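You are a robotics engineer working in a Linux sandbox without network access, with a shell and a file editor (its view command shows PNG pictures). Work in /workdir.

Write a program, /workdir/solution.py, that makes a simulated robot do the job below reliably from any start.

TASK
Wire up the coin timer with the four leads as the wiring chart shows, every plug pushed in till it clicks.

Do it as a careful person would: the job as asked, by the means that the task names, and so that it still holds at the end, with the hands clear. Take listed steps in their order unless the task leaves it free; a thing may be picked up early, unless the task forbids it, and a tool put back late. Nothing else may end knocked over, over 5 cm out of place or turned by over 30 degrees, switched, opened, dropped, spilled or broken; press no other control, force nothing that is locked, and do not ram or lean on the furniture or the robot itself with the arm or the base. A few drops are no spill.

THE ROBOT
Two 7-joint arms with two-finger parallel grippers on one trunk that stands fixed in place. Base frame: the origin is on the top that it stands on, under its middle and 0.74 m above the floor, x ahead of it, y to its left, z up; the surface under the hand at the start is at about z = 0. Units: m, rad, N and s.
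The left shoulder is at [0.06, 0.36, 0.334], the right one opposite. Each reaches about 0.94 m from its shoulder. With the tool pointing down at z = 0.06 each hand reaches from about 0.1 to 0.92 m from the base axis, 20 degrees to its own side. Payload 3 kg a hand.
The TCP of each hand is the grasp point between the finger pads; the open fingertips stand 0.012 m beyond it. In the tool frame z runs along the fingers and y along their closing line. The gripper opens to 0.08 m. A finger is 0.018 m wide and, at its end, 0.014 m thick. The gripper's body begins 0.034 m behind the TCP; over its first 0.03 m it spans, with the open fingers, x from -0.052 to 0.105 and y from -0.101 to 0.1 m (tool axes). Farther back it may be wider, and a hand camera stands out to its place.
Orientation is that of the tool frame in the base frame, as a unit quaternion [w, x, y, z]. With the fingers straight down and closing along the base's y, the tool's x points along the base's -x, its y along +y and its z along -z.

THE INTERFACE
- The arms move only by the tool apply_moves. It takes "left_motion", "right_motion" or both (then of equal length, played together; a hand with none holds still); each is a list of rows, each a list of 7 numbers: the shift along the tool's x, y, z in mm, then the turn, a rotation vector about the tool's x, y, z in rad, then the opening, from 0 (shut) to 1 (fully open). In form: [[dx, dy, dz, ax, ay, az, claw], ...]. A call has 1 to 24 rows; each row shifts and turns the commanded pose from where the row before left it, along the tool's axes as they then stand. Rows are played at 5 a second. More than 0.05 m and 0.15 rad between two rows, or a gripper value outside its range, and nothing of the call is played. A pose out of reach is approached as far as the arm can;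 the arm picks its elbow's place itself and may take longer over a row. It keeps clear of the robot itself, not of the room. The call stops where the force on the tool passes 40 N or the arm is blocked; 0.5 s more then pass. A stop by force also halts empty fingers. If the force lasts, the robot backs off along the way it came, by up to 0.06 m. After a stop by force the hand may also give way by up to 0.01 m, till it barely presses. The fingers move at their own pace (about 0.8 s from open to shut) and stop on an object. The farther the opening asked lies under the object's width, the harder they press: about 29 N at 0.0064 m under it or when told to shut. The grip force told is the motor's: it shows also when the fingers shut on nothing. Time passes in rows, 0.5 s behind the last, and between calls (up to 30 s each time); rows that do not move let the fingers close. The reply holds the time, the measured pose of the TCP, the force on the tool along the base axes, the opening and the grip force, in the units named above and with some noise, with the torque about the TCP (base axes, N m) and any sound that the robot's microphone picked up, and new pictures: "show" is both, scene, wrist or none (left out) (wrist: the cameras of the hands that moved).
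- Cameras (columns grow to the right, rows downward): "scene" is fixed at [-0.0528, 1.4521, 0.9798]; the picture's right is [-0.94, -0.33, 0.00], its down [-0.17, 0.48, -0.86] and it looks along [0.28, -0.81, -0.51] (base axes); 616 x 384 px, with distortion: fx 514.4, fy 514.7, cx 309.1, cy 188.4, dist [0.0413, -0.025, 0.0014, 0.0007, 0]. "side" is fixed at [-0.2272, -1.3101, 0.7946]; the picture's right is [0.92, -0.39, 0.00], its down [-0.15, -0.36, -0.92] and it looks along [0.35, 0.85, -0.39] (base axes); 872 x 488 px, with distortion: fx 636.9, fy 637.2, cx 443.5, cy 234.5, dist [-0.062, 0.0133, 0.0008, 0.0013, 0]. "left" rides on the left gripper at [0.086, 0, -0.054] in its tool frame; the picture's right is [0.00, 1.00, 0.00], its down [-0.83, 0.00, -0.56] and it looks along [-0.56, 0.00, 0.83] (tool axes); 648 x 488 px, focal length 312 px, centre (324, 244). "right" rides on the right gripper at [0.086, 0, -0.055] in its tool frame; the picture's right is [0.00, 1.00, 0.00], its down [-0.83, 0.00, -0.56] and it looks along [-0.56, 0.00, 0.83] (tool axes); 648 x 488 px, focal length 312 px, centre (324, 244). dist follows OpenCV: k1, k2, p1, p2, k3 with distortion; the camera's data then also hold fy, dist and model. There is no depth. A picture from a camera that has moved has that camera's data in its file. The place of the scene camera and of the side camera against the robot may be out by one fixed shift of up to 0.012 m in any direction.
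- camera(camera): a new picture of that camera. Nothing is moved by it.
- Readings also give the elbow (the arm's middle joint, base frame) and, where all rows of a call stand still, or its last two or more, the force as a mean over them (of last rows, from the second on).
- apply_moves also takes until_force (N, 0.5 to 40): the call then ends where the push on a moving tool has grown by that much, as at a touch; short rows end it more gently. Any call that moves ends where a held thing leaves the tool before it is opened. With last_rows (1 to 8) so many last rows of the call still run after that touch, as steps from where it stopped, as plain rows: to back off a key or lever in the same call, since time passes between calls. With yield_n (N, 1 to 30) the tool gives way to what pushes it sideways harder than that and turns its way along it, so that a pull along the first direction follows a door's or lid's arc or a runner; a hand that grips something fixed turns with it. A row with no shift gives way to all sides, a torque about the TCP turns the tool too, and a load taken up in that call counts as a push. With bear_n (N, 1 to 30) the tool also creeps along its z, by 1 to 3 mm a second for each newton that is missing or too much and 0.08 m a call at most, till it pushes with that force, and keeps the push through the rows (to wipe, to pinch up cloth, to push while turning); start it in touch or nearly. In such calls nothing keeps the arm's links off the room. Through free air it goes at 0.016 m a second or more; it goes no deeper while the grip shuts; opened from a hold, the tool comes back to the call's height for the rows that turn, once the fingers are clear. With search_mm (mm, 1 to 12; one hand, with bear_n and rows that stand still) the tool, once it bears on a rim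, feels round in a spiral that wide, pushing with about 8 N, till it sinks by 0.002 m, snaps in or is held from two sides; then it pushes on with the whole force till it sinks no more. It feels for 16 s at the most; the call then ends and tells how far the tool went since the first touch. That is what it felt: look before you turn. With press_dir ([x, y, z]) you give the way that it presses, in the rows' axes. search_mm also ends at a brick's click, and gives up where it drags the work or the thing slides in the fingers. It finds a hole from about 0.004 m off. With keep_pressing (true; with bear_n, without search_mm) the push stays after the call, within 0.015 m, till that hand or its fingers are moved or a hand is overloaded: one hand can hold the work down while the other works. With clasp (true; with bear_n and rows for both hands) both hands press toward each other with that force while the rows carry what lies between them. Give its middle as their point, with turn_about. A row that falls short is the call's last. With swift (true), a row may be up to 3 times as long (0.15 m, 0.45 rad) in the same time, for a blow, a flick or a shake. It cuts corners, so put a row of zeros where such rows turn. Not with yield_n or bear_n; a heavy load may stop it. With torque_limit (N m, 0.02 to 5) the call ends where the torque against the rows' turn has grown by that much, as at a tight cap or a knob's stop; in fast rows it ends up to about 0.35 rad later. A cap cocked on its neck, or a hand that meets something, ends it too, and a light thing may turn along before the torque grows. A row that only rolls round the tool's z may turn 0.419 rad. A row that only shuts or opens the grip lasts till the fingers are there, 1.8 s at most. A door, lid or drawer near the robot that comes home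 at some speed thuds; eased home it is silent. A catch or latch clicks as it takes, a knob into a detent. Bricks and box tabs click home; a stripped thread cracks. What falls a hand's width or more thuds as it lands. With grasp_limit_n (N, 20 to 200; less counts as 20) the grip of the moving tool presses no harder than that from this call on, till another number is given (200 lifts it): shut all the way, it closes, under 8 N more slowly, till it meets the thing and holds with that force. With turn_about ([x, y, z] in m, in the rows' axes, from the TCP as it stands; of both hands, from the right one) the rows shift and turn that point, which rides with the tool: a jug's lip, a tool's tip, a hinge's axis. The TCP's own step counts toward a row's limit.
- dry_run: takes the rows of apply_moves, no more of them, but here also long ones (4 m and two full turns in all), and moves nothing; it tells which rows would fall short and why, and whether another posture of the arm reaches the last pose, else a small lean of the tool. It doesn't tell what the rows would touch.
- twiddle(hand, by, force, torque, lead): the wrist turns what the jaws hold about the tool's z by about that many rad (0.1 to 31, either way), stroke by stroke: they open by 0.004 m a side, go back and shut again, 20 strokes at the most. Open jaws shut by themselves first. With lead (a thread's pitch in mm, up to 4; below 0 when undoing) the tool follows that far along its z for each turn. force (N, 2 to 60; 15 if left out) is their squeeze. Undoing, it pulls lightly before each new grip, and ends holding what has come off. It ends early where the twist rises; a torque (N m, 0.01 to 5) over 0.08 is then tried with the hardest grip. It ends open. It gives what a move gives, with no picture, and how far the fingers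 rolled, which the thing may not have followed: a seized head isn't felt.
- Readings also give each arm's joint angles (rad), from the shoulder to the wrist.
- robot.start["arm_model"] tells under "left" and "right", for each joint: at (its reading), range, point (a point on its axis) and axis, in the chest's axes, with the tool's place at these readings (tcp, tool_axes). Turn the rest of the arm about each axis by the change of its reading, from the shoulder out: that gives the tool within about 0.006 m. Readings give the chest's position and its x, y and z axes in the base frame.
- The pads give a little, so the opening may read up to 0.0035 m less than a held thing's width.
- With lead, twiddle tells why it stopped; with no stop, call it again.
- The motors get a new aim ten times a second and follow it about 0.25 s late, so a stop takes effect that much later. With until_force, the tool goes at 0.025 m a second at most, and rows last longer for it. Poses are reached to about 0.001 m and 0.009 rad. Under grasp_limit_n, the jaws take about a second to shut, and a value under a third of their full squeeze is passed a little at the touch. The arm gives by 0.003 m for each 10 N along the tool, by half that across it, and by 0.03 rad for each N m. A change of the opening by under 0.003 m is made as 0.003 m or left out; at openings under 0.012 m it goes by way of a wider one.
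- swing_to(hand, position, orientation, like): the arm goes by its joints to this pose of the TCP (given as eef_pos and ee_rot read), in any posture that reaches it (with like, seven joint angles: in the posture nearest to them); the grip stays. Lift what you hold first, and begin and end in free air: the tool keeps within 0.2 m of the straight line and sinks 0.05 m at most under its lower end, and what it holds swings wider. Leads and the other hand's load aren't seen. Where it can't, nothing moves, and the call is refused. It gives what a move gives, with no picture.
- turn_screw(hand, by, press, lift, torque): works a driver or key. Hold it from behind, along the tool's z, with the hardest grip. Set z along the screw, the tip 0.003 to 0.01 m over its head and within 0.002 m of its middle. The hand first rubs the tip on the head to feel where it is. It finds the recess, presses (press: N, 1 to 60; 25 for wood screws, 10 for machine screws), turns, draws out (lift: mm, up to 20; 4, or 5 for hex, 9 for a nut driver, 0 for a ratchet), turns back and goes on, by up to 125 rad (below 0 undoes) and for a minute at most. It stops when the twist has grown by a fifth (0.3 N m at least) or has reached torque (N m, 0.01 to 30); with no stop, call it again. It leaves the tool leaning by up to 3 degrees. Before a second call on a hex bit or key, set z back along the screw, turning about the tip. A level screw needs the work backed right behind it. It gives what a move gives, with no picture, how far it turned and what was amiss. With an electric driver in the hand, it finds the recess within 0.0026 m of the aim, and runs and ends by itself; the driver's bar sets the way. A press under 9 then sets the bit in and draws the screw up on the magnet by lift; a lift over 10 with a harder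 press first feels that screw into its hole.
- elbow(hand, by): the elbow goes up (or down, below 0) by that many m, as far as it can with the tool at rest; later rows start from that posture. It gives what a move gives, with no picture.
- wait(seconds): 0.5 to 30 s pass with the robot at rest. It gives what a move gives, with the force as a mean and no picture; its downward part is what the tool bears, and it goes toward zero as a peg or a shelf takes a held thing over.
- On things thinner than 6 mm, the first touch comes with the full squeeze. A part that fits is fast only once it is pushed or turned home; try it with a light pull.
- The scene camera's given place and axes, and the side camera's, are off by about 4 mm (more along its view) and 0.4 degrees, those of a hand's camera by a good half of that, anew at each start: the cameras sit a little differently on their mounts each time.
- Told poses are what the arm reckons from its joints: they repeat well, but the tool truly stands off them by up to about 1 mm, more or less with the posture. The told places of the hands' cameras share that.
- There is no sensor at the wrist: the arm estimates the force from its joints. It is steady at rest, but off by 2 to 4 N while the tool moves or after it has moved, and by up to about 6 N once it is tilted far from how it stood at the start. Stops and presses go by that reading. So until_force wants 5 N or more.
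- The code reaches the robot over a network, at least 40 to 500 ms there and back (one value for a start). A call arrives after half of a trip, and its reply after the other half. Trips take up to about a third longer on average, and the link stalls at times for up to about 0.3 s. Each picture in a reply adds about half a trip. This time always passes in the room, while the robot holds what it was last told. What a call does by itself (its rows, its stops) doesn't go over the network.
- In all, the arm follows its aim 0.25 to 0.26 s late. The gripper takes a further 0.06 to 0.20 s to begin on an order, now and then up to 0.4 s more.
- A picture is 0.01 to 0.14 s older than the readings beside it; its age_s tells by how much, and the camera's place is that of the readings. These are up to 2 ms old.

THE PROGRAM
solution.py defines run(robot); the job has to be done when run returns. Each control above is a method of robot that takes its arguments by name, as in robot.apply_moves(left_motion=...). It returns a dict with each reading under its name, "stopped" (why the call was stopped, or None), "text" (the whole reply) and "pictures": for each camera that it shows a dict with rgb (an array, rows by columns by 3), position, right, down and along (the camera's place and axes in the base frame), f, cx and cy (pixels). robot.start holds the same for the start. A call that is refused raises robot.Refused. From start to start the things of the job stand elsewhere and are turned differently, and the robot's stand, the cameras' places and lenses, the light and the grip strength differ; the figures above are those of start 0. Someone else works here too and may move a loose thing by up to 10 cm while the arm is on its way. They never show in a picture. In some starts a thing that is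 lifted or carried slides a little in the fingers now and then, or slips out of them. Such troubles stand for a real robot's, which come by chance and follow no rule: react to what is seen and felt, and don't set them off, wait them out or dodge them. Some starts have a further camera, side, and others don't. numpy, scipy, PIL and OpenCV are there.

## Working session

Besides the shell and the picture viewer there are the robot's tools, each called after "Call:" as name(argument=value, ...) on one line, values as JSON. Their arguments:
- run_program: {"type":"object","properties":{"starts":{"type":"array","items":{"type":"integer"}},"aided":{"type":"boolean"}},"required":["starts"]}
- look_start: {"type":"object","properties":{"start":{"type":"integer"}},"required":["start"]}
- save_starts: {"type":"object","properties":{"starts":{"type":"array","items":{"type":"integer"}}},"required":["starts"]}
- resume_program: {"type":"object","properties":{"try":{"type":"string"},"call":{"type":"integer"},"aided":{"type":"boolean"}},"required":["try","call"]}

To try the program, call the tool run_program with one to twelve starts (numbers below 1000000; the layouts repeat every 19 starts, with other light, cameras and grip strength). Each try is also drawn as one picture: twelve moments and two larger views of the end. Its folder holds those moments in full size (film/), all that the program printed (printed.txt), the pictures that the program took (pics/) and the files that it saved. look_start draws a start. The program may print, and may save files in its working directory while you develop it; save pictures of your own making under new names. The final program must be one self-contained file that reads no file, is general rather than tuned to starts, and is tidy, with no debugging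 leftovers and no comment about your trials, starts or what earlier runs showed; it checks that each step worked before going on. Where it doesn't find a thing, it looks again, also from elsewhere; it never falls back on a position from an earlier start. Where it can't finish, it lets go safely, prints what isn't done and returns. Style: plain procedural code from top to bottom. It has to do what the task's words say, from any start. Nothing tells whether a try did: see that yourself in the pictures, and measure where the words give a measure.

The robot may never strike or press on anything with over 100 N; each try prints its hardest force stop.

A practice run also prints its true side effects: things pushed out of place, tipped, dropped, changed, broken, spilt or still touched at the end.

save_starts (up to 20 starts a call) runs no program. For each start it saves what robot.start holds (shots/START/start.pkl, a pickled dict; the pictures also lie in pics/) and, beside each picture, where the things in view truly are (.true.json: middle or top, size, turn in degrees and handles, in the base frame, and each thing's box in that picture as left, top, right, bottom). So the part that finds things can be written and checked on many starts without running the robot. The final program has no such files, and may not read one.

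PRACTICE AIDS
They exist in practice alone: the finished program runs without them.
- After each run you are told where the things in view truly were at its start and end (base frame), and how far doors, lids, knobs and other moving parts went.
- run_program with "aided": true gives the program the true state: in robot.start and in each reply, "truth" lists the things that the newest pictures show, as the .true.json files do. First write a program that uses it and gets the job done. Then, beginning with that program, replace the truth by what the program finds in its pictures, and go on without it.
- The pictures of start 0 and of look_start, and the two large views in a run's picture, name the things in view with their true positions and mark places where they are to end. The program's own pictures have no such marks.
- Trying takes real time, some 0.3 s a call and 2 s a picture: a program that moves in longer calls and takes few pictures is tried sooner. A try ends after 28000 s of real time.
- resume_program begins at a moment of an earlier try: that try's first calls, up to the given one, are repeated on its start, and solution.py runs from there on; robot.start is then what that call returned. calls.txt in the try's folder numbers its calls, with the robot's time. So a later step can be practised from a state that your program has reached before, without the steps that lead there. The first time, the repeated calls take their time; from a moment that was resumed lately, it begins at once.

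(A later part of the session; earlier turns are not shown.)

```bash
cd /workdir; sed -n 1,420p dev/main.py
```

```text
"""Wire the coin timer: push both plugs of each of the four leads into their ports till they click.

The hand cameras find the rig and the plugs. One arm works at a time while the other waits aside.
The leads are wired one after the other. One that lies under another, or far from its ports, is first
lifted clear and laid down anew. After every step the bench is looked over again.
Lengths are in metres and angles in degrees, in the base frame, unless a comment says otherwise.
"""
from itertools import combinations, permutations, product
from types import SimpleNamespace

import cv2
import numpy as np
from scipy.spatial.distance import cdist
from scipy.spatial.transform import Rotation

# The wiring chart: each lead's two ports, the left one first.
WIRING = {
    'red': ('POWER SUPPLY', 'timer POWER'),
    'yellow': ('COIN ACCEPTOR', 'timer COIN'),
    'green': ('timer LOCK', 'LID LOCK'),
    'blue': ('timer VALVE', 'WATER VALVE'),
}
# The rig: how far each port lies to the left of the timer's middle, and how high.
PORTS = {
    'POWER SUPPLY': .2655, 'COIN ACCEPTOR': .1625, 'timer POWER': .0727, 'timer LOCK': .0242,
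    'timer COIN': -.0242, 'timer VALVE': -.0727, 'LID LOCK': -.1625, 'WATER VALVE': -.2655,
}
PORT_Z = .0422
LEAD = {port: colour for colour, ports in WIRING.items() for port in ports}
MATE = {port: mate for ports in WIRING.values() for port, mate in (ports, ports[::-1])}
# The leads: the range of hues of each, which ones have flat tips, and a plug's body.
HUES = {'red': (-14, 12), 'yellow': (45, 66), 'green': (82, 150), 'blue': (215, 242)}
FLAT = ('yellow', 'green')
BODY = np.array([.028, .016, .014])

# A plug is held at its rear, fingers leaning forward, so that the hand stays clear of the boxes.
LEAN = 30
HOLD = np.array([-.0125, 0, .0092])
OPEN, AJAR, SHUT = .08, .026, 0.
CARRY_Z, SHALLOW = .08, .0025
# A lead's length between its plugs, and the height at which a hand holds it clear of the bench.
LENGTH, LIFT_Z = .42, .47
# The spots where a plug may lie: how far before the rig, and how far to the left of its middle.
BACKS, LEFTS = np.arange(2, 9) * .025, np.arange(-26, 29) * .0125
MOST_STEPS = 50
HANDS = ('left', 'right')
PARKED = np.array([0, -.1, -1.15, 1.9, 0, 1.4, -.8])
# Edges of a dark finger pad in mm (tool axes, y from its inner face): from, to, outward.
PAD_EDGES = [
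    ((9, 9.6, -4), (9, 9.6, 9), (0, 1, 0)),
    ((8, 8.55, -5), (-8, 9.25, -4.6), (0, 1, 0)),
    ((9, 1, 10.1), (9, 8.5, 10.1), (0, 0, 1)),
    ((-9, 1.5, -4.6), (-9, 8, -4.6), (0, 0, -1)),
    ((-9, .7, -3), (-9, .7, 2), (0, -1, 0)),
]
X, Y, Z = np.eye(3)
norm = np.linalg.norm


class Stuck(Exception):
    """The work cannot go on."""


# ---------------------------------------------------------------- geometry

def grid(*axes):
    return np.stack(np.meshgrid(*axes, indexing='ij'), -1)


def ramp(value, zero, one):
    return np.clip((value - zero) / (one - zero), 0, 1)


def wrap(angle):
    return (angle + 180) % 360 - 180


def turned(heading, rise=0, roll=0):
    """Axes whose x points along a heading and rises by an angle, rolled about that x."""
    return Rotation.from_euler('ZYX', [heading, -rise, roll], degrees=True).as_matrix()


def tool(heading, lean):
    """The tool's axes with the fingers leaning from straight down toward a heading."""
    return turned(heading, lean) @ np.diag([-1., 1, -1])


def turn_between(a, b):
    return Rotation.from_matrix(a.T @ b).as_rotvec()


def steps(path, shift, turn):
    """A path of poses (place, axes), cut into steps no longer than shift and turn (rad)."""
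    poses = [path[0]]
    for (p, a), (q, b) in zip(path, path[1:]):
        spin = turn_between(a, b)
        count = int(max(norm(q - p, axis=-1).max() / shift, norm(spin) / turn)) + 1
        for part in np.arange(1, count + 1) / count:
            poses.append((p + (q - p) * part, a @ Rotation.from_rotvec(spin * part).as_matrix()))
    return poses


def port_place(s, port):
    return np.array([s.face, s.middle + PORTS[port], PORT_Z])


def seated_plug(s, port):
    """A plug is [x, y, z, heading] of its body's middle."""
    return np.append(port_place(s, port) - X * BODY[0] / 2, 0)


# ---------------------------------------------------------------- room for the hand and the arm

def hand_boxes(opening):
    """The hand as boxes (low corner, high corner) in the tool's axes."""
    half = opening * 500
    boxes = [((-20, -101, -105), (20, 101, -36)), ((-52, -17, -88), (-20, 17, -45)),
             ((76, -14, -80), (104, 14, -48)), ((-45, -75, -230), (45, 75, -105))]
    for side in (1, -1):
        boxes += [((-9, side * half, -6), (9, side * (half + 14), 11)),
                  ((-10, side * (half + 9), -36), (10, side * (half + 26), -16))]
    return np.sort(np.array(boxes), axis=1) / 1000


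def hand_points(places, axes, opening):
    points = np.concatenate([grid(*np.linspace(*box, 3).T).reshape(-1, 3) for box in hand_boxes(opening)])
    return points @ axes.transpose(0, 2, 1) + places[:, None]


def room(s, points):
    """How far points are from the rig, from all that stands beyond and beside it, and from the arms' feet."""
    x, y, z = np.moveaxis(points - [s.face, s.middle, 0], -1, 0)
    foot = np.hypot(points[..., 0] - .06, np.abs(points[..., 1]) - .36)
    pole = np.hypot(points[..., 0] - .05 + .25 * z, points[..., 1])
    return np.min([
        np.max([-.016 - x, np.abs(y) - .33, z - .011], 0),
        np.max([-x, np.abs(y) - .31, z - .135], 0),
        np.maximum(.08 - x, z - .35),
        np.maximum(y + .374, z - .26),
        np.maximum(.58 - y, z - .35),
        np.maximum(foot - .085, z - .3),
        pole - np.where(z < .14, .07, .04),
    ], 0)


def hand_fits(s, path, opening, plugs=(), margin=.002):
    """Whether the hand goes along a path without meeting the bench, the rig or these plugs."""
    places, axes = map(np.array, zip(*steps(path, .008, .08)))
    points = hand_points(places, axes, opening)
    if points[..., 2].min() < 0 or room(s, points).min() < margin:
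        return False
    boxes = hand_boxes(opening)
    for plug in plugs:
        skin = grid(np.linspace(-.02, .02, 7), [-.008, 0, .008], [0, .006]).reshape(-1, 3)
        local = (plug[:3] + skin @ turned(plug[3]).T - places[:, None]) @ axes
        local = local.reshape(-1, 1, 3)
        if ((local > boxes[:, 0]) & (local < boxes[:, 1])).all(2).any():
            return False
    return True


def arm_shape(s, hand, joints):
    """For rows of joint angles: the tool's place and axes, and a point and the axis of each joint."""
    model = s.robot.start['arm_model'][hand]
    turn = np.tile(np.array(s.robot.start['chest axes']).T, (len(joints), 1, 1))
    shift = np.array(s.robot.start['chest position'])
    points, axes = [], []
    for point, axis, angle in zip(model['point'], model['axis'], (joints - model['at']).T):
        points.append(turn @ point + shift)
        axes.append(turn @ axis)
        turn = turn @ Rotation.from_rotvec(np.outer(angle, axis) / norm(axis)).as_matrix()
        shift = points[-1] - turn @ point
    return turn @ model['tcp'] + shift, turn @ np.array(model['tool_axes']).T, np.stack(points, 1), np.stack(axes, 1)


def arm_room(s, points):
    """The least room round the forearm and the wrist, also from the other arm; the elbow has to stay high."""
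    links = np.concatenate([np.linspace(points[:, 3], points[:, 4], 5, axis=1), points[:, 6:]], 1)
    other_arm = norm(links[..., :2] - points[:, :1, :2] * [1, -1], axis=2) - .095
    return np.min([np.minimum(room(s, links), other_arm).min(1) - .06, points[:, 3, 2] - .28, points[:, 3, 0] + .22], 0)


def swing_room(points):
    """How much farther the forearm is from the other arm's shoulder than a swing by the joints needs."""
    shoulder = points[:, :1] * [1, -1, 1] + np.sign(points[:, :1, 1:2]) * Y * .15 + [.08, 0, .06]
    return norm(np.linspace(points[:, 3], points[:, 4], 9, axis=1) - shoulder, axis=2).min(1) - .115


def reach(s, hand, joints, pose, rounds):
    """Least joint steps to a pose, as the arm takes them: the new joints, and how far (rad) from trouble."""
    low, high = np.array(s.robot.start['arm_model'][hand]['range']).T
    free = np.ones(joints.shape, bool)
    for _ in range(rounds):
        place, axes, points, spins = arm_shape(s, hand, joints)
        miss = np.c_[pose[0] - place, Rotation.from_matrix(pose[1] @ axes.transpose(0, 2, 1)).as_rotvec()]
        effect = np.concatenate([np.cross(spins, place[:, None] - points), spins], 2) * free[..., None]
        square = effect.transpose(0, 2, 1) @ effect + 1e-5 * np.eye(6)
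        step = (effect @ np.linalg.solve(square, miss[..., None]))[..., 0]
        joints = np.clip(joints + step * .4 / np.maximum(np.abs(step).max(1, keepdims=True), .4), low, high)
        free = (free & (joints > low) & (joints < high)) | (rounds > 5)
    # The other joints make up for one at its stop, but a folded elbow brings the hand to its own arm.
    spare = np.minimum(joints - low, high - joints).min(1)
    slack = np.min([.11 + .75 * spare, 1.5 * (high[3] - .04 - joints[:, 3]), 10 * arm_room(s, points) + .05], 0)
    return joints, np.where(norm(miss, axis=1) < .002, slack, -1)


def slack_along(s, hand, joints, path, shift=.025):
    """For rows of joint angles, the least distance (rad) from trouble as the tool follows a path."""
    joints, slack = reach(s, hand, joints, path[0], 3)
    for place, axes in steps(path, shift, 4 * shift):
        going = slack > .1
        if going.any():
            joints[going], here = reach(s, hand, joints[going], (np.broadcast_to(place, (len(joints), 3))[going], axes), 4)
            slack[going] = np.minimum(slack[going], here)
    return slack


def postures(s, path, hands):
    """Hands and first postures from which a path can be followed, the easiest first."""
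    found = []
    for hand in hands:
        now = np.array(s.now[hand + '_joint angles'])
        seeds = s.dice.uniform([-1.5, -1, -2, 1, -2.8, -.5, -3.6], [2.8, 1.5, 2.5, 3, 2.8, 2, 2], (300, 7))
        first, slack = reach(s, hand, np.vstack([now, seeds]), path[0], 25)
        first = first[(slack > .16) & (swing_room(arm_shape(s, hand, first)[2]) > 0) & (first[:, 3] < 2.87)]
        slack = slack_along(s, hand, first, path) if len(first) else np.zeros(0)
        worth = np.minimum(slack, .45) - .025 * np.abs(first - now).max(1) + .05 * (hand == s.hand)
        found += [(worth[row], hand, first[row]) for row in np.flatnonzero(slack > .1)]
    choices = []
    for _, hand, posture in sorted(found, key=lambda choice: -choice[0]):
        if all(hand != other or np.abs(posture - like).max() > .6 for other, like in choices):
            choices.append((hand, posture))
    return choices


# ---------------------------------------------------------------- moving

def tool_pose(s, hand=None):
    hand = hand or s.hand
    w, *xyz = s.now[hand + '_ee_rot']
    return np.array(s.now[hand + '_eef_pos']), Rotation.from_quat([*xyz, w]).as_matrix()


def width(s):
    return s.now[s.hand + '_width']


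def play(s, rows, **options):
    """Plays rows with the working hand; tells whether they ran through."""
    for first in range(0, len(rows), 24):
        s.now = s.robot.apply_moves(**{s.hand + '_motion': rows[first:first + 24]}, **options)
        s.clicked |= 'snap' in str(s.now.get('heard'))
        if s.now['stopped']:
            return False
    return True


def rows_along(s, path, opening, shift, turn):
    poses = steps([tool_pose(s)] + path, shift, turn)
    return np.array([[*(a.T @ (q - p) * 1000), *turn_between(a, b), min(opening / OPEN, 1)]
                     for (p, a), (q, b) in zip(poses, poses[1:])]).tolist()


def move(s, path, opening, shift=.025, **options):
    """Moves the working hand along a path of poses; tells whether it got to the end."""
    through = play(s, rows_along(s, path, opening, shift, .12), **options)
    place, axes = tool_pose(s)
    return through and norm(place - path[-1][0]) < .008 and norm(turn_between(axes, path[-1][1])) < .05


def can_follow(s, path):
    """Whether the arm can follow a path from where it stands, by its own reckoning too."""
    if slack_along(s, s.hand, np.array([s.now[s.hand + '_joint angles']]), [tool_pose(s)] + path)[0] < .1:
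        return False
    cuts = (rows_along(s, path, AJAR, shift, 5 * shift) for shift in (.04, .07, .12, 1))
    rows = next(rows for rows in cuts if len(rows) <= 24)
    return 'fall short' not in s.robot.dry_run(**{s.hand + '_motion': rows})['text']


def grip(s, opening):
    play(s, [[0] * 6 + [opening / OPEN]] * 2)


def swing(s, goal, pose=None):
    """Takes the working arm through free air to a posture, in hops short enough to know its way."""
    now = np.array(s.now[s.hand + '_joint angles'])
    low, high = np.array(s.robot.start['arm_model'][s.hand]['range']).T
    for spread in np.linspace(0, 1, 200):
        share = .5 + min(2 * spread, .5) * s.dice.uniform(-1, 1, 7)
        via = np.clip(now + (goal - now) * share + s.dice.normal(0, .6 * spread, 7), low + .1, high - .1)
        places, axes, points, _ = arm_shape(s, s.hand, np.r_[np.linspace(now, via, 25), np.linspace(via, goal, 25)])
        outline = hand_points(places, axes, OPEN)
        clear = np.min([room(s, outline).min(1), outline[..., 2].min(1) - .1, arm_room(s, points) + .03, swing_room(points) + .025], 0)
        if clear.min() > min(.025, clear[0] - .003, clear[-1] - .003):
            break
    else:
        return False
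    route = [now, via, goal] if spread else [now, goal]
    hops = np.concatenate([np.linspace(a, b, int(np.abs(b - a).max() / .9) + 2)[1:] for a, b in zip(route, route[1:])])
    poses = list(zip(*arm_shape(s, s.hand, hops)[:2]))
    for hop, (place, axes) in zip(hops, poses[:-1] + [pose or poses[-1]]):
        quaternion = np.roll(Rotation.from_matrix(axes).as_quat(), 1)
        try:
            s.now = s.robot.swing_to(hand=s.hand, position=place.tolist(), orientation=quaternion.tolist(), like=hop.tolist())
        except s.robot.Refused:
            return False
        if s.now['stopped']:
            return False
    return True


def heading_of(axes):
    return np.degrees(np.arctan2(-axes[0, 1], axes[1, 1]))


def way_off(place, axes):
    """From a pose near the bench back along the fingers, and up into free air."""
    back = place - axes @ Z * .03 + Z * .01
    return [(back, axes), (np.append(back[:2], .21), axes)]


def rise(s):
    if tool_pose(s)[0][2] < .19:
        move(s, way_off(*tool_pose(s)), width(s), .02)


def begin(s, path, hands=HANDS):
    """Brings a hand that can follow a path to its first pose, with the other arm parked."""
    for hand, posture in postures(s, path, hands)[:4]:
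        if hand != s.hand and swing(s, PARKED):
            s.hand = hand
        if hand == s.hand and swing(s, posture, path[0]) and (len(path) == 1 or can_follow(s, path[1:])):
            return True
        s.misses += 1
    return False


# ---------------------------------------------------------------- seeing

def project(camera, points):
    rays = points - camera['position']
    depth = np.maximum(rays @ camera['along'], .001)
    return np.stack([camera['cx'] - .5 + camera['f'] * (rays @ camera['right']) / depth,
                     camera['cy'] - .5 + camera['f'] * (rays @ camera['down']) / depth], -1)


def sample(camera, image, points, border=cv2.BORDER_CONSTANT):
    """The image's values at a two-dimensional array of points in space."""
    pixels = project(camera, points).astype(np.float32)
    return cv2.remap(image, pixels[..., 0], pixels[..., 1], cv2.INTER_LINEAR, borderMode=border)


def outline(camera, points):
    """The convex outline of some points in the picture, in sixteenths of a pixel."""
    return cv2.convexHull((project(camera, points.reshape(-1, 3)) * 16).clip(-1e6, 1e6).astype(np.int32))


def bench_points(s):
    """The bench in front of the rig, at the height of a plug's middle, every 2 mm."""
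    return grid(np.arange(.08, s.face - .008, .002), s.middle + np.arange(-.38, .56, .002), [BODY[2] / 2])[:, :, 0]


def colour_masks(s, camera, faintest):
    """How much (0 to 1) each pixel looks like each lead, and how vivid it is at all. The bench serves as the grey."""
    rgb = cv2.GaussianBlur(camera['rgb'].astype(np.float32), (0, 0), .7)
    bench = sample(camera, rgb, bench_points(s)[::5, ::5])
    if camera['position'][2] > .3 and bench.any():
        s.grey[s.hand] = np.median(bench[bench.any(2)], 0) + 1
    grey = s.grey[s.hand]
    hue, saturation, value = cv2.split(cv2.cvtColor(rgb * np.float32(grey.mean() / grey), cv2.COLOR_RGB2HSV))
    vivid = ramp(saturation, .14, .32) * ramp(saturation * value, faintest, 3 * faintest)
    vivid = np.maximum(vivid, .8 * ramp(saturation, .06, .14) * ramp(value, 150, 190))
    # Yellow in the shade has the hue of the rig's wooden base, but is purer.
    wood = cv2.fillConvexPoly(np.ones_like(hue), outline(camera, grid([-.018, .02], [-.34, .34], [0, .012]) + [s.face, s.middle, 0]), 0, cv2.LINE_8, 4)
    hue += 14 * ramp(saturation + .4 * wood, .68, .82) * ((hue > 25) & (hue < 48))
    masks = {colour: vivid * ramp(np.abs(wrap(hue - (low + high) / 2)), (high - low) / 2 + 5, (high - low) / 2)
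             for colour, (low, high) in HUES.items()}
    # Where red and green meet, they blend into yellow.
    masks['yellow'] *= 1 - np.minimum(*(cv2.dilate(masks[colour], np.ones((7, 7))) for colour in ('red', 'green')))
    return masks, vivid * (wood > 0)


def picture(s, faintest=7):
    """A new picture of the working hand's camera, with its corrected place and its colour masks."""
    camera = dict(s.robot.camera(camera=s.hand)['pictures'][s.hand])
    for key in ('position', 'right', 'down', 'along'):
        camera[key] = np.array(camera[key], float)
    camera['grey'] = np.log(camera['rgb'].astype(np.float32).mean(2) + 20)
    camera['position'] += tool_pose(s)[1] @ s.camera_shift[s.hand]
    camera['masks'], camera['vivid'] = colour_masks(s, camera, faintest)
    return camera


def check_camera(s):
    """Finds how far the camera sits off its told place, from where it sees the open hand's pads."""
    camera = picture(s)
    place, axes = tool_pose(s)
    points = np.concatenate([np.linspace(a, b, 8) for a, b, _ in PAD_EDGES]) / 1000 + Y * width(s) / 2
    outward = np.repeat([edge[2] for edge in PAD_EDGES], 8, 0) / 1000
    points, outward = (np.r_[v, v * [1, -1, 1]] @ axes.T for v in (points, outward))
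    shift = np.zeros(3)
    for span, gap in ((.01, 1.2), (.0016, .5), (.0004, .4)):
        shifts = shift + grid(*[np.linspace(-span, span, 21)] * 3).reshape(-1, 1, 3)
        inner, outer = (sample(camera, camera['grey'], place + points + side * outward - shifts) for side in (-gap, gap))
        contrast = np.tanh(2 * (outer - inner)).mean(1)
        shift = shifts[contrast.argmax(), 0]
    if contrast.max() > .55:
        s.camera_shift[s.hand] += axes.T @ shift
    return contrast.max() > .55


def port_rim(flat, across, up):
    """A port's bright rim (0 to 1) at these distances from its middle."""
    off = np.maximum(np.abs(across) - .0073, np.abs(up) - .0057) if flat else np.hypot(across, up) - .004
    return np.exp(-(off / .0008) ** 2).astype(np.float32)


def find_timer(camera, faces, middles):
    """Where the picture shows the timer's row of four ports: how well, x of the face, y of the middle."""
    step = middles[1] - middles[0]
```

```bash
cd /workdir; sed -n 420,860p dev/main.py
```

```text
    step = middles[1] - middles[0]
    across, ups = np.arange(-.094, .094, step), np.arange(-.024, .0145, step)
    y, z = np.moveaxis(grid(across, ups), -1, 0)
    drawing = np.full(y.shape + (3,), (25, 70, 115), np.float32)
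    for colour, ports in WIRING.items():
        for offset in (PORTS[port] for port in ports if port.startswith('timer')):
            drawing[(np.abs(y - offset) < .014) & (np.abs(z) < .013)] = 20
            drawing += 70 * port_rim(colour in FLAT, y - offset, z)[..., None]
    ys = middles[0] + across[0] + step * np.arange(len(middles) + len(across) - 1)
    found = []
    for face in faces:
        front = sample(camera, camera['rgb'].astype(np.float32), grid([face], ys, PORT_Z + ups)[0])
        match = cv2.matchTemplate(front, drawing, cv2.TM_CCOEFF_NORMED)[:, 0] * ramp(front.std(), 3, 6)
        found.append((match.max(), face, middles[match.argmax()]))
    return max(found)


def find_port(camera, place, flat):
    """A port's middle on the face near the place given, and how well it is seen."""
    inner, outer = np.arange(-36, 37) * .00025, np.arange(-52, 53) * .00025
    front = sample(camera, camera['grey'], place + grid([0], outer, outer)[0])
    rim = port_rim(flat, *np.moveaxis(grid(inner, inner), -1, 0))
    _, quality, _, (up, across) = cv2.minMaxLoc(cv2.matchTemplate(front, rim, cv2.TM_CCOEFF_NORMED))
    return place + np.array([0, across - 16, up - 16]) * .00025, quality


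def plug_outline(camera, plug):
    """A plug's body and the start of its cable, as two convex outlines in the picture."""
    body = grid(*np.outer(BODY / 2 - .0004, [-1, 1])).reshape(-1, 3)
    ring = np.array([[0, 1, 0], [0, 0, 1], [0, -1, 0], [0, 0, -1]])
    tail = np.r_[ring * .004 - X * .014, ring * .0022 - X * .036]
    axes = turned(*plug[3:])
    return [outline(camera, plug[:3] + part @ axes.T) for part in (body, tail)]


def plug_cover(camera, plug, image):
    """The image's sum within a plug's outline, and the outline's area."""
    parts = plug_outline(camera, plug)
    corners = np.concatenate(parts)[:, 0] // 16
    low = np.clip(corners.min(0) - 2, 0, np.array(image.shape[::-1]) - 1)
    patch = image[low[1]:max(corners[:, 1].max() + 3, low[1] + 1), low[0]:max(corners[:, 0].max() + 3, low[0] + 1)]
    inside = np.zeros(patch.shape, np.uint8)
    for part in parts:
        cv2.fillConvexPoly(inside, (part - low * 16).astype(np.int32), 255, cv2.LINE_AA, 4)
    return float((patch * inside).sum()) / 255, cv2.contourArea(parts[0]) / 256 * 1.25


def evidence(camera, colour):
    """1 where a pixel has the lead's colour, 0 where another lead may hide it, else -1."""
    own = camera['masks'][colour]
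    hidden = cv2.dilate((camera['vivid'] - own).clip(0), np.ones((3, 3)))
    return cv2.GaussianBlur(own - (1 - own) * (1 - hidden), (0, 0), .8)


def fit_plug(views, plug, free=(0, 1, 3)):
    """Shifts and turns a plug till its outline fits some (camera, evidence) best; gives it, and how well it fits."""
    areas = [plug_cover(camera, plug, image)[1] for camera, image in views]

    def fit(guess):
        return np.mean([plug_cover(camera, guess, image)[0] / area for (camera, image), area in zip(views, areas)])

    best = fit(plug)
    for size in (1, .5, .25, .12):
        changes = np.diag([.002, .002, .002, 8, 4])[list(free), :len(plug)] * size
        for _ in range(12):
            score, guess = max(((fit(plug + change), plug + change) for change in np.r_[changes, -changes]), key=lambda pair: pair[0])
            if score <= best:
                break
            best, plug = score, guess
    return plug, best


def blot_out(camera, plug, image):
    for part in plug_outline(camera, plug):
        cv2.fillConvexPoly(image, part, -1, cv2.LINE_8, 4)
        cv2.polylines(image, [part], True, -1, 6, cv2.LINE_8, 4)


def find_plugs(s, camera, colour):
    """The plugs of a lead that lie on the bench in this picture, the clearest first."""
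    image, bench = evidence(camera, colour), bench_points(s)
    seated = s.filled.intersection(WIRING[colour])
    for port in seated:
        blot_out(camera, seated_plug(s, port), image)
    plugs = []
    while len(plugs) + len(seated) < 2:
        top = sample(camera, image.clip(0), bench)
        blobs = cv2.GaussianBlur(top, (0, 0), 2.5) - 1.5 * cv2.blur(top, (31, 31))
        fits = []
        while not fits or (len(fits) < 12 and blobs.max() > .15):
            spot = bench[np.unravel_index(blobs.argmax(), blobs.shape)]
            blobs[norm(bench - spot, axis=2) < .012] = -1
            guesses = [np.append(spot, heading) for heading in range(-180, 180, 20)]
            guesses.sort(key=lambda plug: np.divide(*plug_cover(camera, plug, image)))
            fits += [fit_plug([(camera, image)], guess) for guess in guesses[-3:] + [guesses[-1] + [0, 0, 0, 180]]]
        # A plug has little of its own colour round it.
        fits = [(plug, quality - 2 * max(0, clutter(camera, [colour], plug, .03, .03) - .3)) for plug, quality in fits]
        plug, quality = max(fits, key=lambda pair: pair[1])
        if quality < .15:
            break
        plugs.append(np.append(plug[:3], wrap(plug[3])))
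        blot_out(camera, plug, image)
    return plugs


def clutter(camera, colours, spot, length, breadth):
    """The share of a patch of the bench round a spot that these leads cover."""
    patch = grid(np.arange(-length, length, .001), np.arange(-breadth, breadth, .001), [0])[:, :, 0]
    points = spot[:3] + patch @ turned(spot[3]).T
    return sum(float((sample(camera, camera['masks'][colour], points) > .4).mean()) for colour in colours)


def crossings(s, camera):
    """For each two leads (upper, lower), how clearly the one is seen to interrupt the other."""
    bench = grid(np.arange(.08, s.face - .02, .0015), s.middle + np.arange(-.36, .34, .0015), [.003])[:, :, 0]
    tops = {colour: sample(camera, mask, bench) for colour, mask in camera['masks'].items()}
    lines = [np.outer([-11, -8, 8, 11], turned(heading)[:2, 0]).round().astype(int) for heading in range(0, 180, 6)]
    gaps = {colour: np.max([np.min([np.roll(top, shift, (0, 1)) for shift in line], 0) for line in lines], 0) - top
            for colour, top in tops.items()}
    return {(upper, lower): (tops[upper] * gaps[lower].clip(0)).sum() for upper, lower in permutations(WIRING, 2)}


# ---------------------------------------------------------------- looking the bench over

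def go_to(s, pose):
    """Takes whichever hand suits to a pose in free air."""
    rise(s)
    return begin(s, [pose], [s.hand]) or begin(s, [pose])


def get_ready(s):
    """Lifts both hands, checks their cameras and parks them."""
    for s.hand in HANDS:
        place, axes = tool_pose(s)
        move(s, [(np.append(place[:2], max(place[2], .44)), axes)], OPEN)
    for s.hand in HANDS:
        checked = check_camera(s)
        if not any(swing(s, PARKED) for _ in range(3)):
            raise Stuck('an arm cannot be moved aside')
        if not checked:
            check_camera(s)


def find_rig(s):
    """Finds the timer from high up, then measures it from nearer by."""
    for x, y in ((.28, .1), (.28, -.1), (.28, .3), (.2, .1), (.36, 0), (.36, .2)):
        if not go_to(s, (np.array([x, y, .38]), tool(0, 0))):
            continue
        quality, face, middle = find_timer(picture(s), np.arange(.28, .7, .004), np.arange(-.3, .5, .002))
        if quality < .4:
            continue
        unknown, s.face, s.middle = (s.face, s.middle), face, middle
        if go_to(s, (np.array([face - .11, middle, .21]), tool(0, 12))):
            around = np.arange(-.02, .02, .0005)
            quality, s.face, s.middle = find_timer(picture(s), face + around, middle + around)
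            if quality > .55:
                return
        s.face, s.middle = unknown
    raise Stuck('the timer was not found')


def cable_points(s, camera, colour):
    """Points along a lead as a picture from above shows it. Near a port that holds it, it hangs above the bench."""
    points = bench_points(s)
    for port in s.filled.intersection(WIRING[colour]):
        near = np.abs(points[..., 1] - port_place(s, port)[1]) < .07
        points[near, 2] = (.003 + .039 * ramp(s.face - points[..., 0], .13, .045))[near]
    top = sample(camera, camera['masks'][colour], points)
    thin = (cv2.blur(top, (3, 3)) > .25) & (cv2.blur(top, (25, 25)) < .35) & (points[..., 0] < s.face - .025)
    return np.unique((points[thin] / .006).round(), axis=0) * .006


def survey(s, turn):
    """Looks down on the bench: which ports hold their plug, and where the plug for each other port lies.

    The views are taken in turn. Each shows all the ports, with the fingers out of the way.
    """
    views = np.roll([(-.06, .03, .36), (-.06, -.07, .35), (-.06, .12, .36), (-.07, .03, .42)], -turn, 0)
    if not any(go_to(s, (view + [s.face, s.middle, 0], tool(0, -34))) for view in views):
        raise Stuck('no arm reaches over the bench')
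    s.view = picture(s)
    shares = {port: np.divide(*plug_cover(s.view, seated_plug(s, port), s.view['masks'][LEAD[port]])) for port in PORTS}
    s.filled = {port for port in PORTS if shares[port] > (.25 if port in s.home else .5)}
    s.cables = {colour: cable_points(s, s.view, colour) for colour in WIRING}
    s.loose = {}
    for colour, ports in WIRING.items():
        plugs, empty = find_plugs(s, s.view, colour), [port for port in ports if port not in s.filled]
        left = Y + sum(turned(plug[3]) @ Y for plug in plugs)
        plugs.sort(key=lambda plug: -plug[:3] @ left)
        if len(plugs) == 1 and ((s.cables[colour] - plugs[0][:3]) @ left).sum() > 0:
            empty.reverse()
        s.loose.update(zip(empty, plugs))
    # The stack lists the leads from the lowest to the uppermost. It stays as it was unless a crossing tells otherwise.
    over = crossings(s, s.view)
    s.stack = max(permutations(s.stack), key=lambda stack: sum(
        over[upper, lower] + (s.stack.index(upper) > s.stack.index(lower))
        for lower, upper in combinations(stack, 2)))


# ---------------------------------------------------------------- planning
# The plugs are numbered by their ports, in the order of the chart, so that plug i ^ 1 is the mate of plug i.
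# A layout tells for each plug the number of its place: i is its port and 8 + i where it lies now. Then come
# the spots on the bench, and last the same spots as the rough places where a dangling plug comes down.
# A move is (plug taken, its new place, its mate's new place). Costs are counted in moves.

def plugs_of(colour):
    return [i for i, port in enumerate(LEAD) if LEAD[port] == colour]


def outward(i):
    """1 for the left plug of a lead, -1 for the right one."""
    return 1 - 2 * (i % 2)


def layout_now(s):
    return tuple(i + 8 * (port not in s.filled) for i, port in enumerate(LEAD))


def spots_on_bench(s):
    backs, lefts = np.moveaxis(grid(BACKS, LEFTS).reshape(-1, 2), -1, 0)
    return np.c_[s.face - backs, s.middle + lefts, np.tile([BODY[2] / 2, 0], (len(backs), 1))]


def nearness(spots, places, spread):
    return np.exp(-(cdist(spots[:, :2], places[:, :2]) / spread) ** 2)


def out_of_reach(s, hands, way, heading, lean):
    """For each spot, how doubtful (0 to 1) it is that one of these hands can take a plug there and go on along a way."""
    spots = spots_on_bench(s)
    tried = spots.reshape(len(BACKS), -1, 4)[::2, ::3].reshape(-1, 4) + [0, 0, 0, heading]
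    fine = np.zeros(len(tried), bool)
    for hand in hands:
        ends = [posture for _, posture in postures(s, way[::-1], [hand])]
        if ends:
            plug, places = np.array([0, 0, 0, heading]), np.tile(tried[:, :3], (len(ends), 1))
            path = [(places + place, axes) for place, axes in way_down(plug, lean) + way_up(plug, lean)] + way
            fine |= (slack_along(s, hand, np.repeat(ends, len(tried), 0), path[::-1], .04) > .1).reshape(len(ends), -1).any(0)
    fine &= [hand_fits(s, way_down(plug, lean)[-1:], AJAR) for plug in tried]
    weights = nearness(spots, tried, .025)
    return 1 - weights @ fine / weights.sum(1)


def size_up_reach(s):
    """Finds where each hand can take a plug, and from where a plug can go on to each port.

    A round plug may go in rolled about its axis, which brings a far port within reach.
    """
    easy = (np.array([s.face - .1, y, BODY[2] / 2, 0]) for y in (-.08, .12))
    s.hand_doubts = np.array([out_of_reach(s, [hand], way_onto(spot, 10), 0, 10) for hand, spot in zip(HANDS, easy)])
    s.goals, s.port_doubts = {}, []
    for i, port in enumerate(LEAD):
        near = nearness(spots_on_bench(s), seated_plug(s, port)[None], .12)[:, 0]
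        for roll in [0] if LEAD[port] in FLAT else [0, 20, 30]:
            goal = s.goals[port] = np.append(seated_plug(s, port), [0, roll])
            doubts = out_of_reach(s, HANDS, way_in(goal) + [holding(goal)], 20 * outward(i), LEAN)
            if np.average(doubts, weights=near) < .6:
                break
        s.port_doubts.append(doubts)


def prepare_plan(s):
    """Lists the places, and what it costs to have a plug or a pair of plugs at each with no other lead about."""
    seats, spots = [seated_plug(s, port) for port in LEAD], spots_on_bench(s)
    # A plug that is not seen is taken to lie beside its mate.
    lying = [s.loose.get(port, s.loose.get(MATE[port], seats[i ^ 1] - [.1, 0, 0, 0]) + [0, .12 * outward(i), 0, 0])
             for i, port in enumerate(LEAD)]
    s.places = np.vstack([seats, lying, spots, spots])
    s.spots, s.rough = 16 + np.arange(len(spots)), np.arange(len(s.places)) >= 16 + len(spots)
    s.foreseen = {}
    nearest = cdist(s.places[:, :2], spots[:, :2]).argmin(1)
    s.taking, s.going_on = 5 * s.hand_doubts[:, nearest], 1 + 4 * np.array(s.port_doubts)[:, nearest]
    # No plug is put near the left border of a hand's reach, beyond which it might be lost.
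    beyond = cdist(s.places[16:, :2] + [0, .0375], spots[:, :2]).argmin(1)
    s.taking[:, 16:] = np.maximum(s.taking[:, 16:], 5 * s.hand_doubts[:, beyond])
    s.taking[:, :8], s.going_on[:, :8], s.gripping = 0, 0, np.zeros(len(s.places))
    for i, port in enumerate(LEAD):
        s.gripping[8 + i] = 1.5 * s.setbacks[port] + 3 * (port in s.on_edge) if port in s.loose else 50
        fits = [hand_fits(s, way_down(gripped(lying[i], skew))[-1:], opening_for(skew)) for skew in skews_for(lying[i])]
        s.going_on[i, 8 + i] += s.unfit[port] + 6 * (port in s.on_edge) + (0 if fits[0] else .5 if any(fits) else 6)
        s.gripping[8 + i] += 6 * (not any(fits))
    # The strain on a lead, for each place of its left plug (rows) and of its right plug (columns).
    gaps = cdist(s.places[:, :2], s.places[:, :2])
    s.strain = 2 * (gaps - .15).clip(0) + 400 * (gaps - .22).clip(0) ** 2
    s.strain += 8 * ramp(s.places[:, 1, None] - s.places[:, 1], .075, 0)
    # Where the mate comes down if a left or a right plug is lifted to a spot, with a narrow and with a wide bow.
    backs = np.minimum(spots[:, 0] - .025, s.face - .125)
    aims = [[np.c_[backs, spots[:, 1] - side * gap] for gap in (.1125, .15)] for side in (1, -1)]
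    misses = np.array([[cdist(aim, spots[:, :2]) for aim in pair] for pair in aims])
    s.landings = 16 + len(spots) + misses.argmin(3)
    # For each plug, kind of move and spot, the cost of putting the plug there. What was done before is not soon done again.
    s.putting = np.ones((8, 3, 1)) + 2 * np.abs(s.face - spots[:, 0] - .09)
    s.putting[:, 1:] += .4 + 50 * np.tile(misses.min(3) > .005, (4, 1, 1))
    s.putting[:, 0] += 3 * nearness(s.places[8:16], spots, .025) * (np.abs(s.places[8:16, 3:]) < 30)
    for i, spot in s.done:
        s.putting[i] += nearness(spots, spot[None], .025)[:, 0]


def sprung(i, plug, mate):
    """The heading that the springy cable gives plug i, lying so far from its mate."""
    side, gap = outward(i), plug[:2] - mate[:2]
    least = np.degrees(np.arctan2(-gap[0], side * gap[1])) + min(550 * (norm(gap) - .2), 60)
    return side * max(side * plug[3], least) if norm(gap) > .17 else plug[3]


def bow(ends):
    """Points along the cable between two plugs, as seen from above."""
    part = np.linspace(0, 1, 48)[:, None]
    chord = ends[0, :2] + (ends[1, :2] - ends[0, :2]) * part ** 2 * (3 - 2 * part)
    first, last = np.c_[np.cos(np.radians(ends[:, 3])), np.sin(np.radians(ends[:, 3]))]
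    bows = chord - np.linspace(0, 1, 26)[:, None, None] * part * (1 - part) * (first * (1 - part) + last * part)
    return bows[np.abs(norm(np.diff(bows, axis=1), axis=2).sum(1) - LENGTH + .25 * ends[:, 2].sum()).argmin()]


def foresee(s, layout, colour):
    """A lead in a layout: its points, how much (0 to 1) it hinders the fingers at each place, and whether it is wired."""
    left, right = plugs_of(colour)
    pair = layout[left], layout[right]
    if (colour, pair) not in s.foreseen:
        ends, as_seen = s.places[list(pair)], pair == layout_now(s)[left:right + 1]
        for end in (0, 1):
            if pair[end] >= 8 and not as_seen:
                ends[end, 3] = sprung(end, ends[end], ends[1 - end])
        points = np.r_[ends[:, :2], s.cables[colour][:, :2] if as_seen else bow(ends)]
        seated = np.array(pair) < 8
        flat = (cdist(points, ends[seated, :2]) > .1).all(1) & (np.arange(len(points)) > 1)
        dx, dy = (points[:, axis] - s.places[:, axis, None] for axis in (0, 1))
        cos, sin = (turn(np.radians(s.places[:, 3:])) for turn in (np.cos, np.sin))
        ahead, aside = dx * cos + dy * sin, dy * cos - dx * sin
        clear = np.hypot(np.maximum(np.abs(ahead + .006) - .018, 0), aside) - np.r_[.03 + .01 * seated, np.full(len(points) - 2, .013)]
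        near = ramp(clear, .015 + .015 * s.rough[:, None], -.002)
        # A cable that lies flat is only a small nuisance, unless it is laid over a plug.
        laid_over = 8 if as_seen else 16
        near[laid_over:, flat] *= .35
        hinders = near.max(1) * (1 - .15 * s.rough)
        hinders[:8] = 0
        s.foreseen[colour, pair] = SimpleNamespace(points=points, hinders=hinders, wired=seated.all())
    return s.foreseen[colour, pair]


def weighed_down(s, layout, stack, colour):
    """What it costs to draw a lead out from under the others: more if they are loose themselves."""
    lead, uppers = foresee(s, layout, colour), (foresee(s, layout, upper) for upper in stack[stack.index(colour) + 1:])
    return sum(.5 if upper.wired else 2.5 for upper in uppers if cdist(upper.points, lead.points).min() < .009)


def hindrance(s, layout, colour):
    """For each place, the cost of taking a plug there from between the other leads, and that of counting on it."""
    hinders = np.max([foresee(s, layout, other).hinders for other in WIRING if other != colour], 0)
    return s.gripping + 6 * ramp(hinders, .75, 1), 3 * hinders ** 2


def moves_of(s, layout, stack, colour):
    """The moves that take a lead's plugs to spots, and their costs.

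    For each plug there are three kinds: a step with the mate left lying, and a lift into a narrow or a wide bow.
    """
    (grips, risks), weight = hindrance(s, layout, colour), weighed_down(s, layout, stack, colour)
    moves, costs = [], []
    for i in plugs_of(colour):
        here, mate = layout[i], layout[i ^ 1]
        take = .3 * s.moved[colour] + grips[here] + s.putting[i] + risks[s.spots] / 2
        take += (s.taking[:, here, None] + s.taking[:, s.spots]).min(0)
        take[0] += (s.strain.T if i % 2 else s.strain)[s.spots, mate] + 5 * (weight > 0) + 50 * (here < 8)
        take[1:] += risks[s.landings[i % 2]] / 2 + weight + 3 * (here < 8) + 50 * (mate < 8)
        mates = np.vstack([np.full(len(s.spots), mate), s.landings[i % 2]])
        moves.append(np.stack(np.broadcast_arrays(i, s.spots, mates), -1))
        costs.append(take)
    return np.reshape(moves, (-1, 3)), np.ravel(costs)


def wiring_costs(s, layout, colour, lefts, rights):
    """What it costs to plug in a lead from these places of its plugs: with the left one first, and with the right one.

    The plug that may give trouble had better go first, while the lead can still be laid anew.
    """
    (left, right), (grips, risks) = plugs_of(colour), hindrance(s, layout, colour)
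    both = grips[lefts] + s.going_on[left, lefts] + grips[rights] + s.going_on[right, rights]
    return both + np.array([s.strain[left, rights] + risks[rights] + 50 * (lefts < 8),
                            s.strain[lefts, right] + risks[lefts] + 50 * (rights < 8)])


def lead_outlook(s, layout, stack, colour):
    """What it would cost to wire a lead next, and the first move of that."""
    (left, right), (grips, risks) = plugs_of(colour), hindrance(s, layout, colour)
    moves, costs = moves_of(s, layout, stack, colour)
    lefts, rights = np.where(moves[:, 0] == left, moves[:, 1:].T, moves[:, :0:-1].T)
    wiring = wiring_costs(s, layout, colour, lefts, rights).min(0)
    # The first move may also serve to bring the lead within reach for a lift.
    lifts = s.putting[left:right + 1] + (wiring + (risks[lefts] + risks[rights]) / 2).reshape(2, 3, -1)
    lifts = (s.taking[:, None, None, s.spots] + lifts)[:, :, 1:].min((2, 3))
    again = [(grips + (s.taking + lifts[:, end, None]).min(0))[places] for end, places in enumerate((lefts, rights))]
    costs += np.minimum(wiring, np.min(again, 0) + .3 * (s.moved[colour] + 1) + 5 * (np.minimum(lefts, rights) < 8))
    at_once = wiring_costs(s, layout, colour, layout[left], layout[right])
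    if weighed_down(s, layout, stack, colour):
        at_once += 20 * max(norm(s.places[layout[i], :2] - s.places[i, :2]) for i in (left, right))
    # A plug that came down by itself goes first, since it may lie on its edge.
    at_once += [.2 * (list(LEAD)[i ^ 1] in s.landed) for i in (left, right)]
    first = left + int(at_once.argmin())
    return min((at_once.min(), (first, first, layout[first ^ 1])), (costs.min(), tuple(moves[costs.argmin()])))


def after_move(layout, stack, move):
    """The layout and the stack after a move, which leaves its lead on top."""
    after, colour = list(layout), list(LEAD.values())[move[0]]
    after[move[0]], after[move[0] ^ 1] = move[1:]
    return tuple(after), tuple(sorted(stack, key=lambda other: other == colour))


def outlook(s, layout, stack):
    """What it would cost to wire all leads in the best order, and the first move of that."""
    seated = {colour: sum(layout[i] < 8 for i in plugs_of(colour)) for colour in WIRING}
    key = layout, tuple(colour if seated[colour] < 2 else None for colour in stack)
    if key not in s.foreseen:
        options = []
        for colour in (colour for colour in WIRING if seated[colour] < 2):
            (left, right), (cost, move) = plugs_of(colour), lead_outlook(s, layout, stack, colour)
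            cost += 1.5 * (seated[colour] == 0 and 1 in seated.values())
            # A rolled hand hangs low before the next port to the right, which had better be empty.
            cost += sum(s.goals[port][5] / 6 for port in WIRING[colour] for i, other in enumerate(LEAD)
                        if layout[i] < 8 and 0 < PORTS[port] - PORTS[other] < .13)
            options.append((cost + outlook(s, *after_move(layout, stack, (left, left, right)))[0], move))
        s.foreseen[key] = min(options, default=(0, None))
    return s.foreseen[key]


def plan(s):
    """The best next move: the first for the lead whose turn it is, unless it pays to make room before."""
    layout = layout_now(s)
    s.foreseen = {}
    best = outlook(s, layout, s.stack)
    for colour in WIRING:
        moves, costs = moves_of(s, layout, s.stack, colour)
        # The cheapest move of each kind to each patch of the bench is tried.
        patches = np.c_[moves[:, 0], s.rough[moves[:, 2]], s.places[moves[:, 1], :2] // [.075, .05]]
        order = np.argsort(costs)[:(costs < 4).sum()]
        for k in order[np.unique(patches[order], axis=0, return_index=True)[1]]:
            best = min(best, (costs[k] + .8 + outlook(s, *after_move(layout, s.stack, moves[k]))[0], tuple(moves[k])))
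    return best
```

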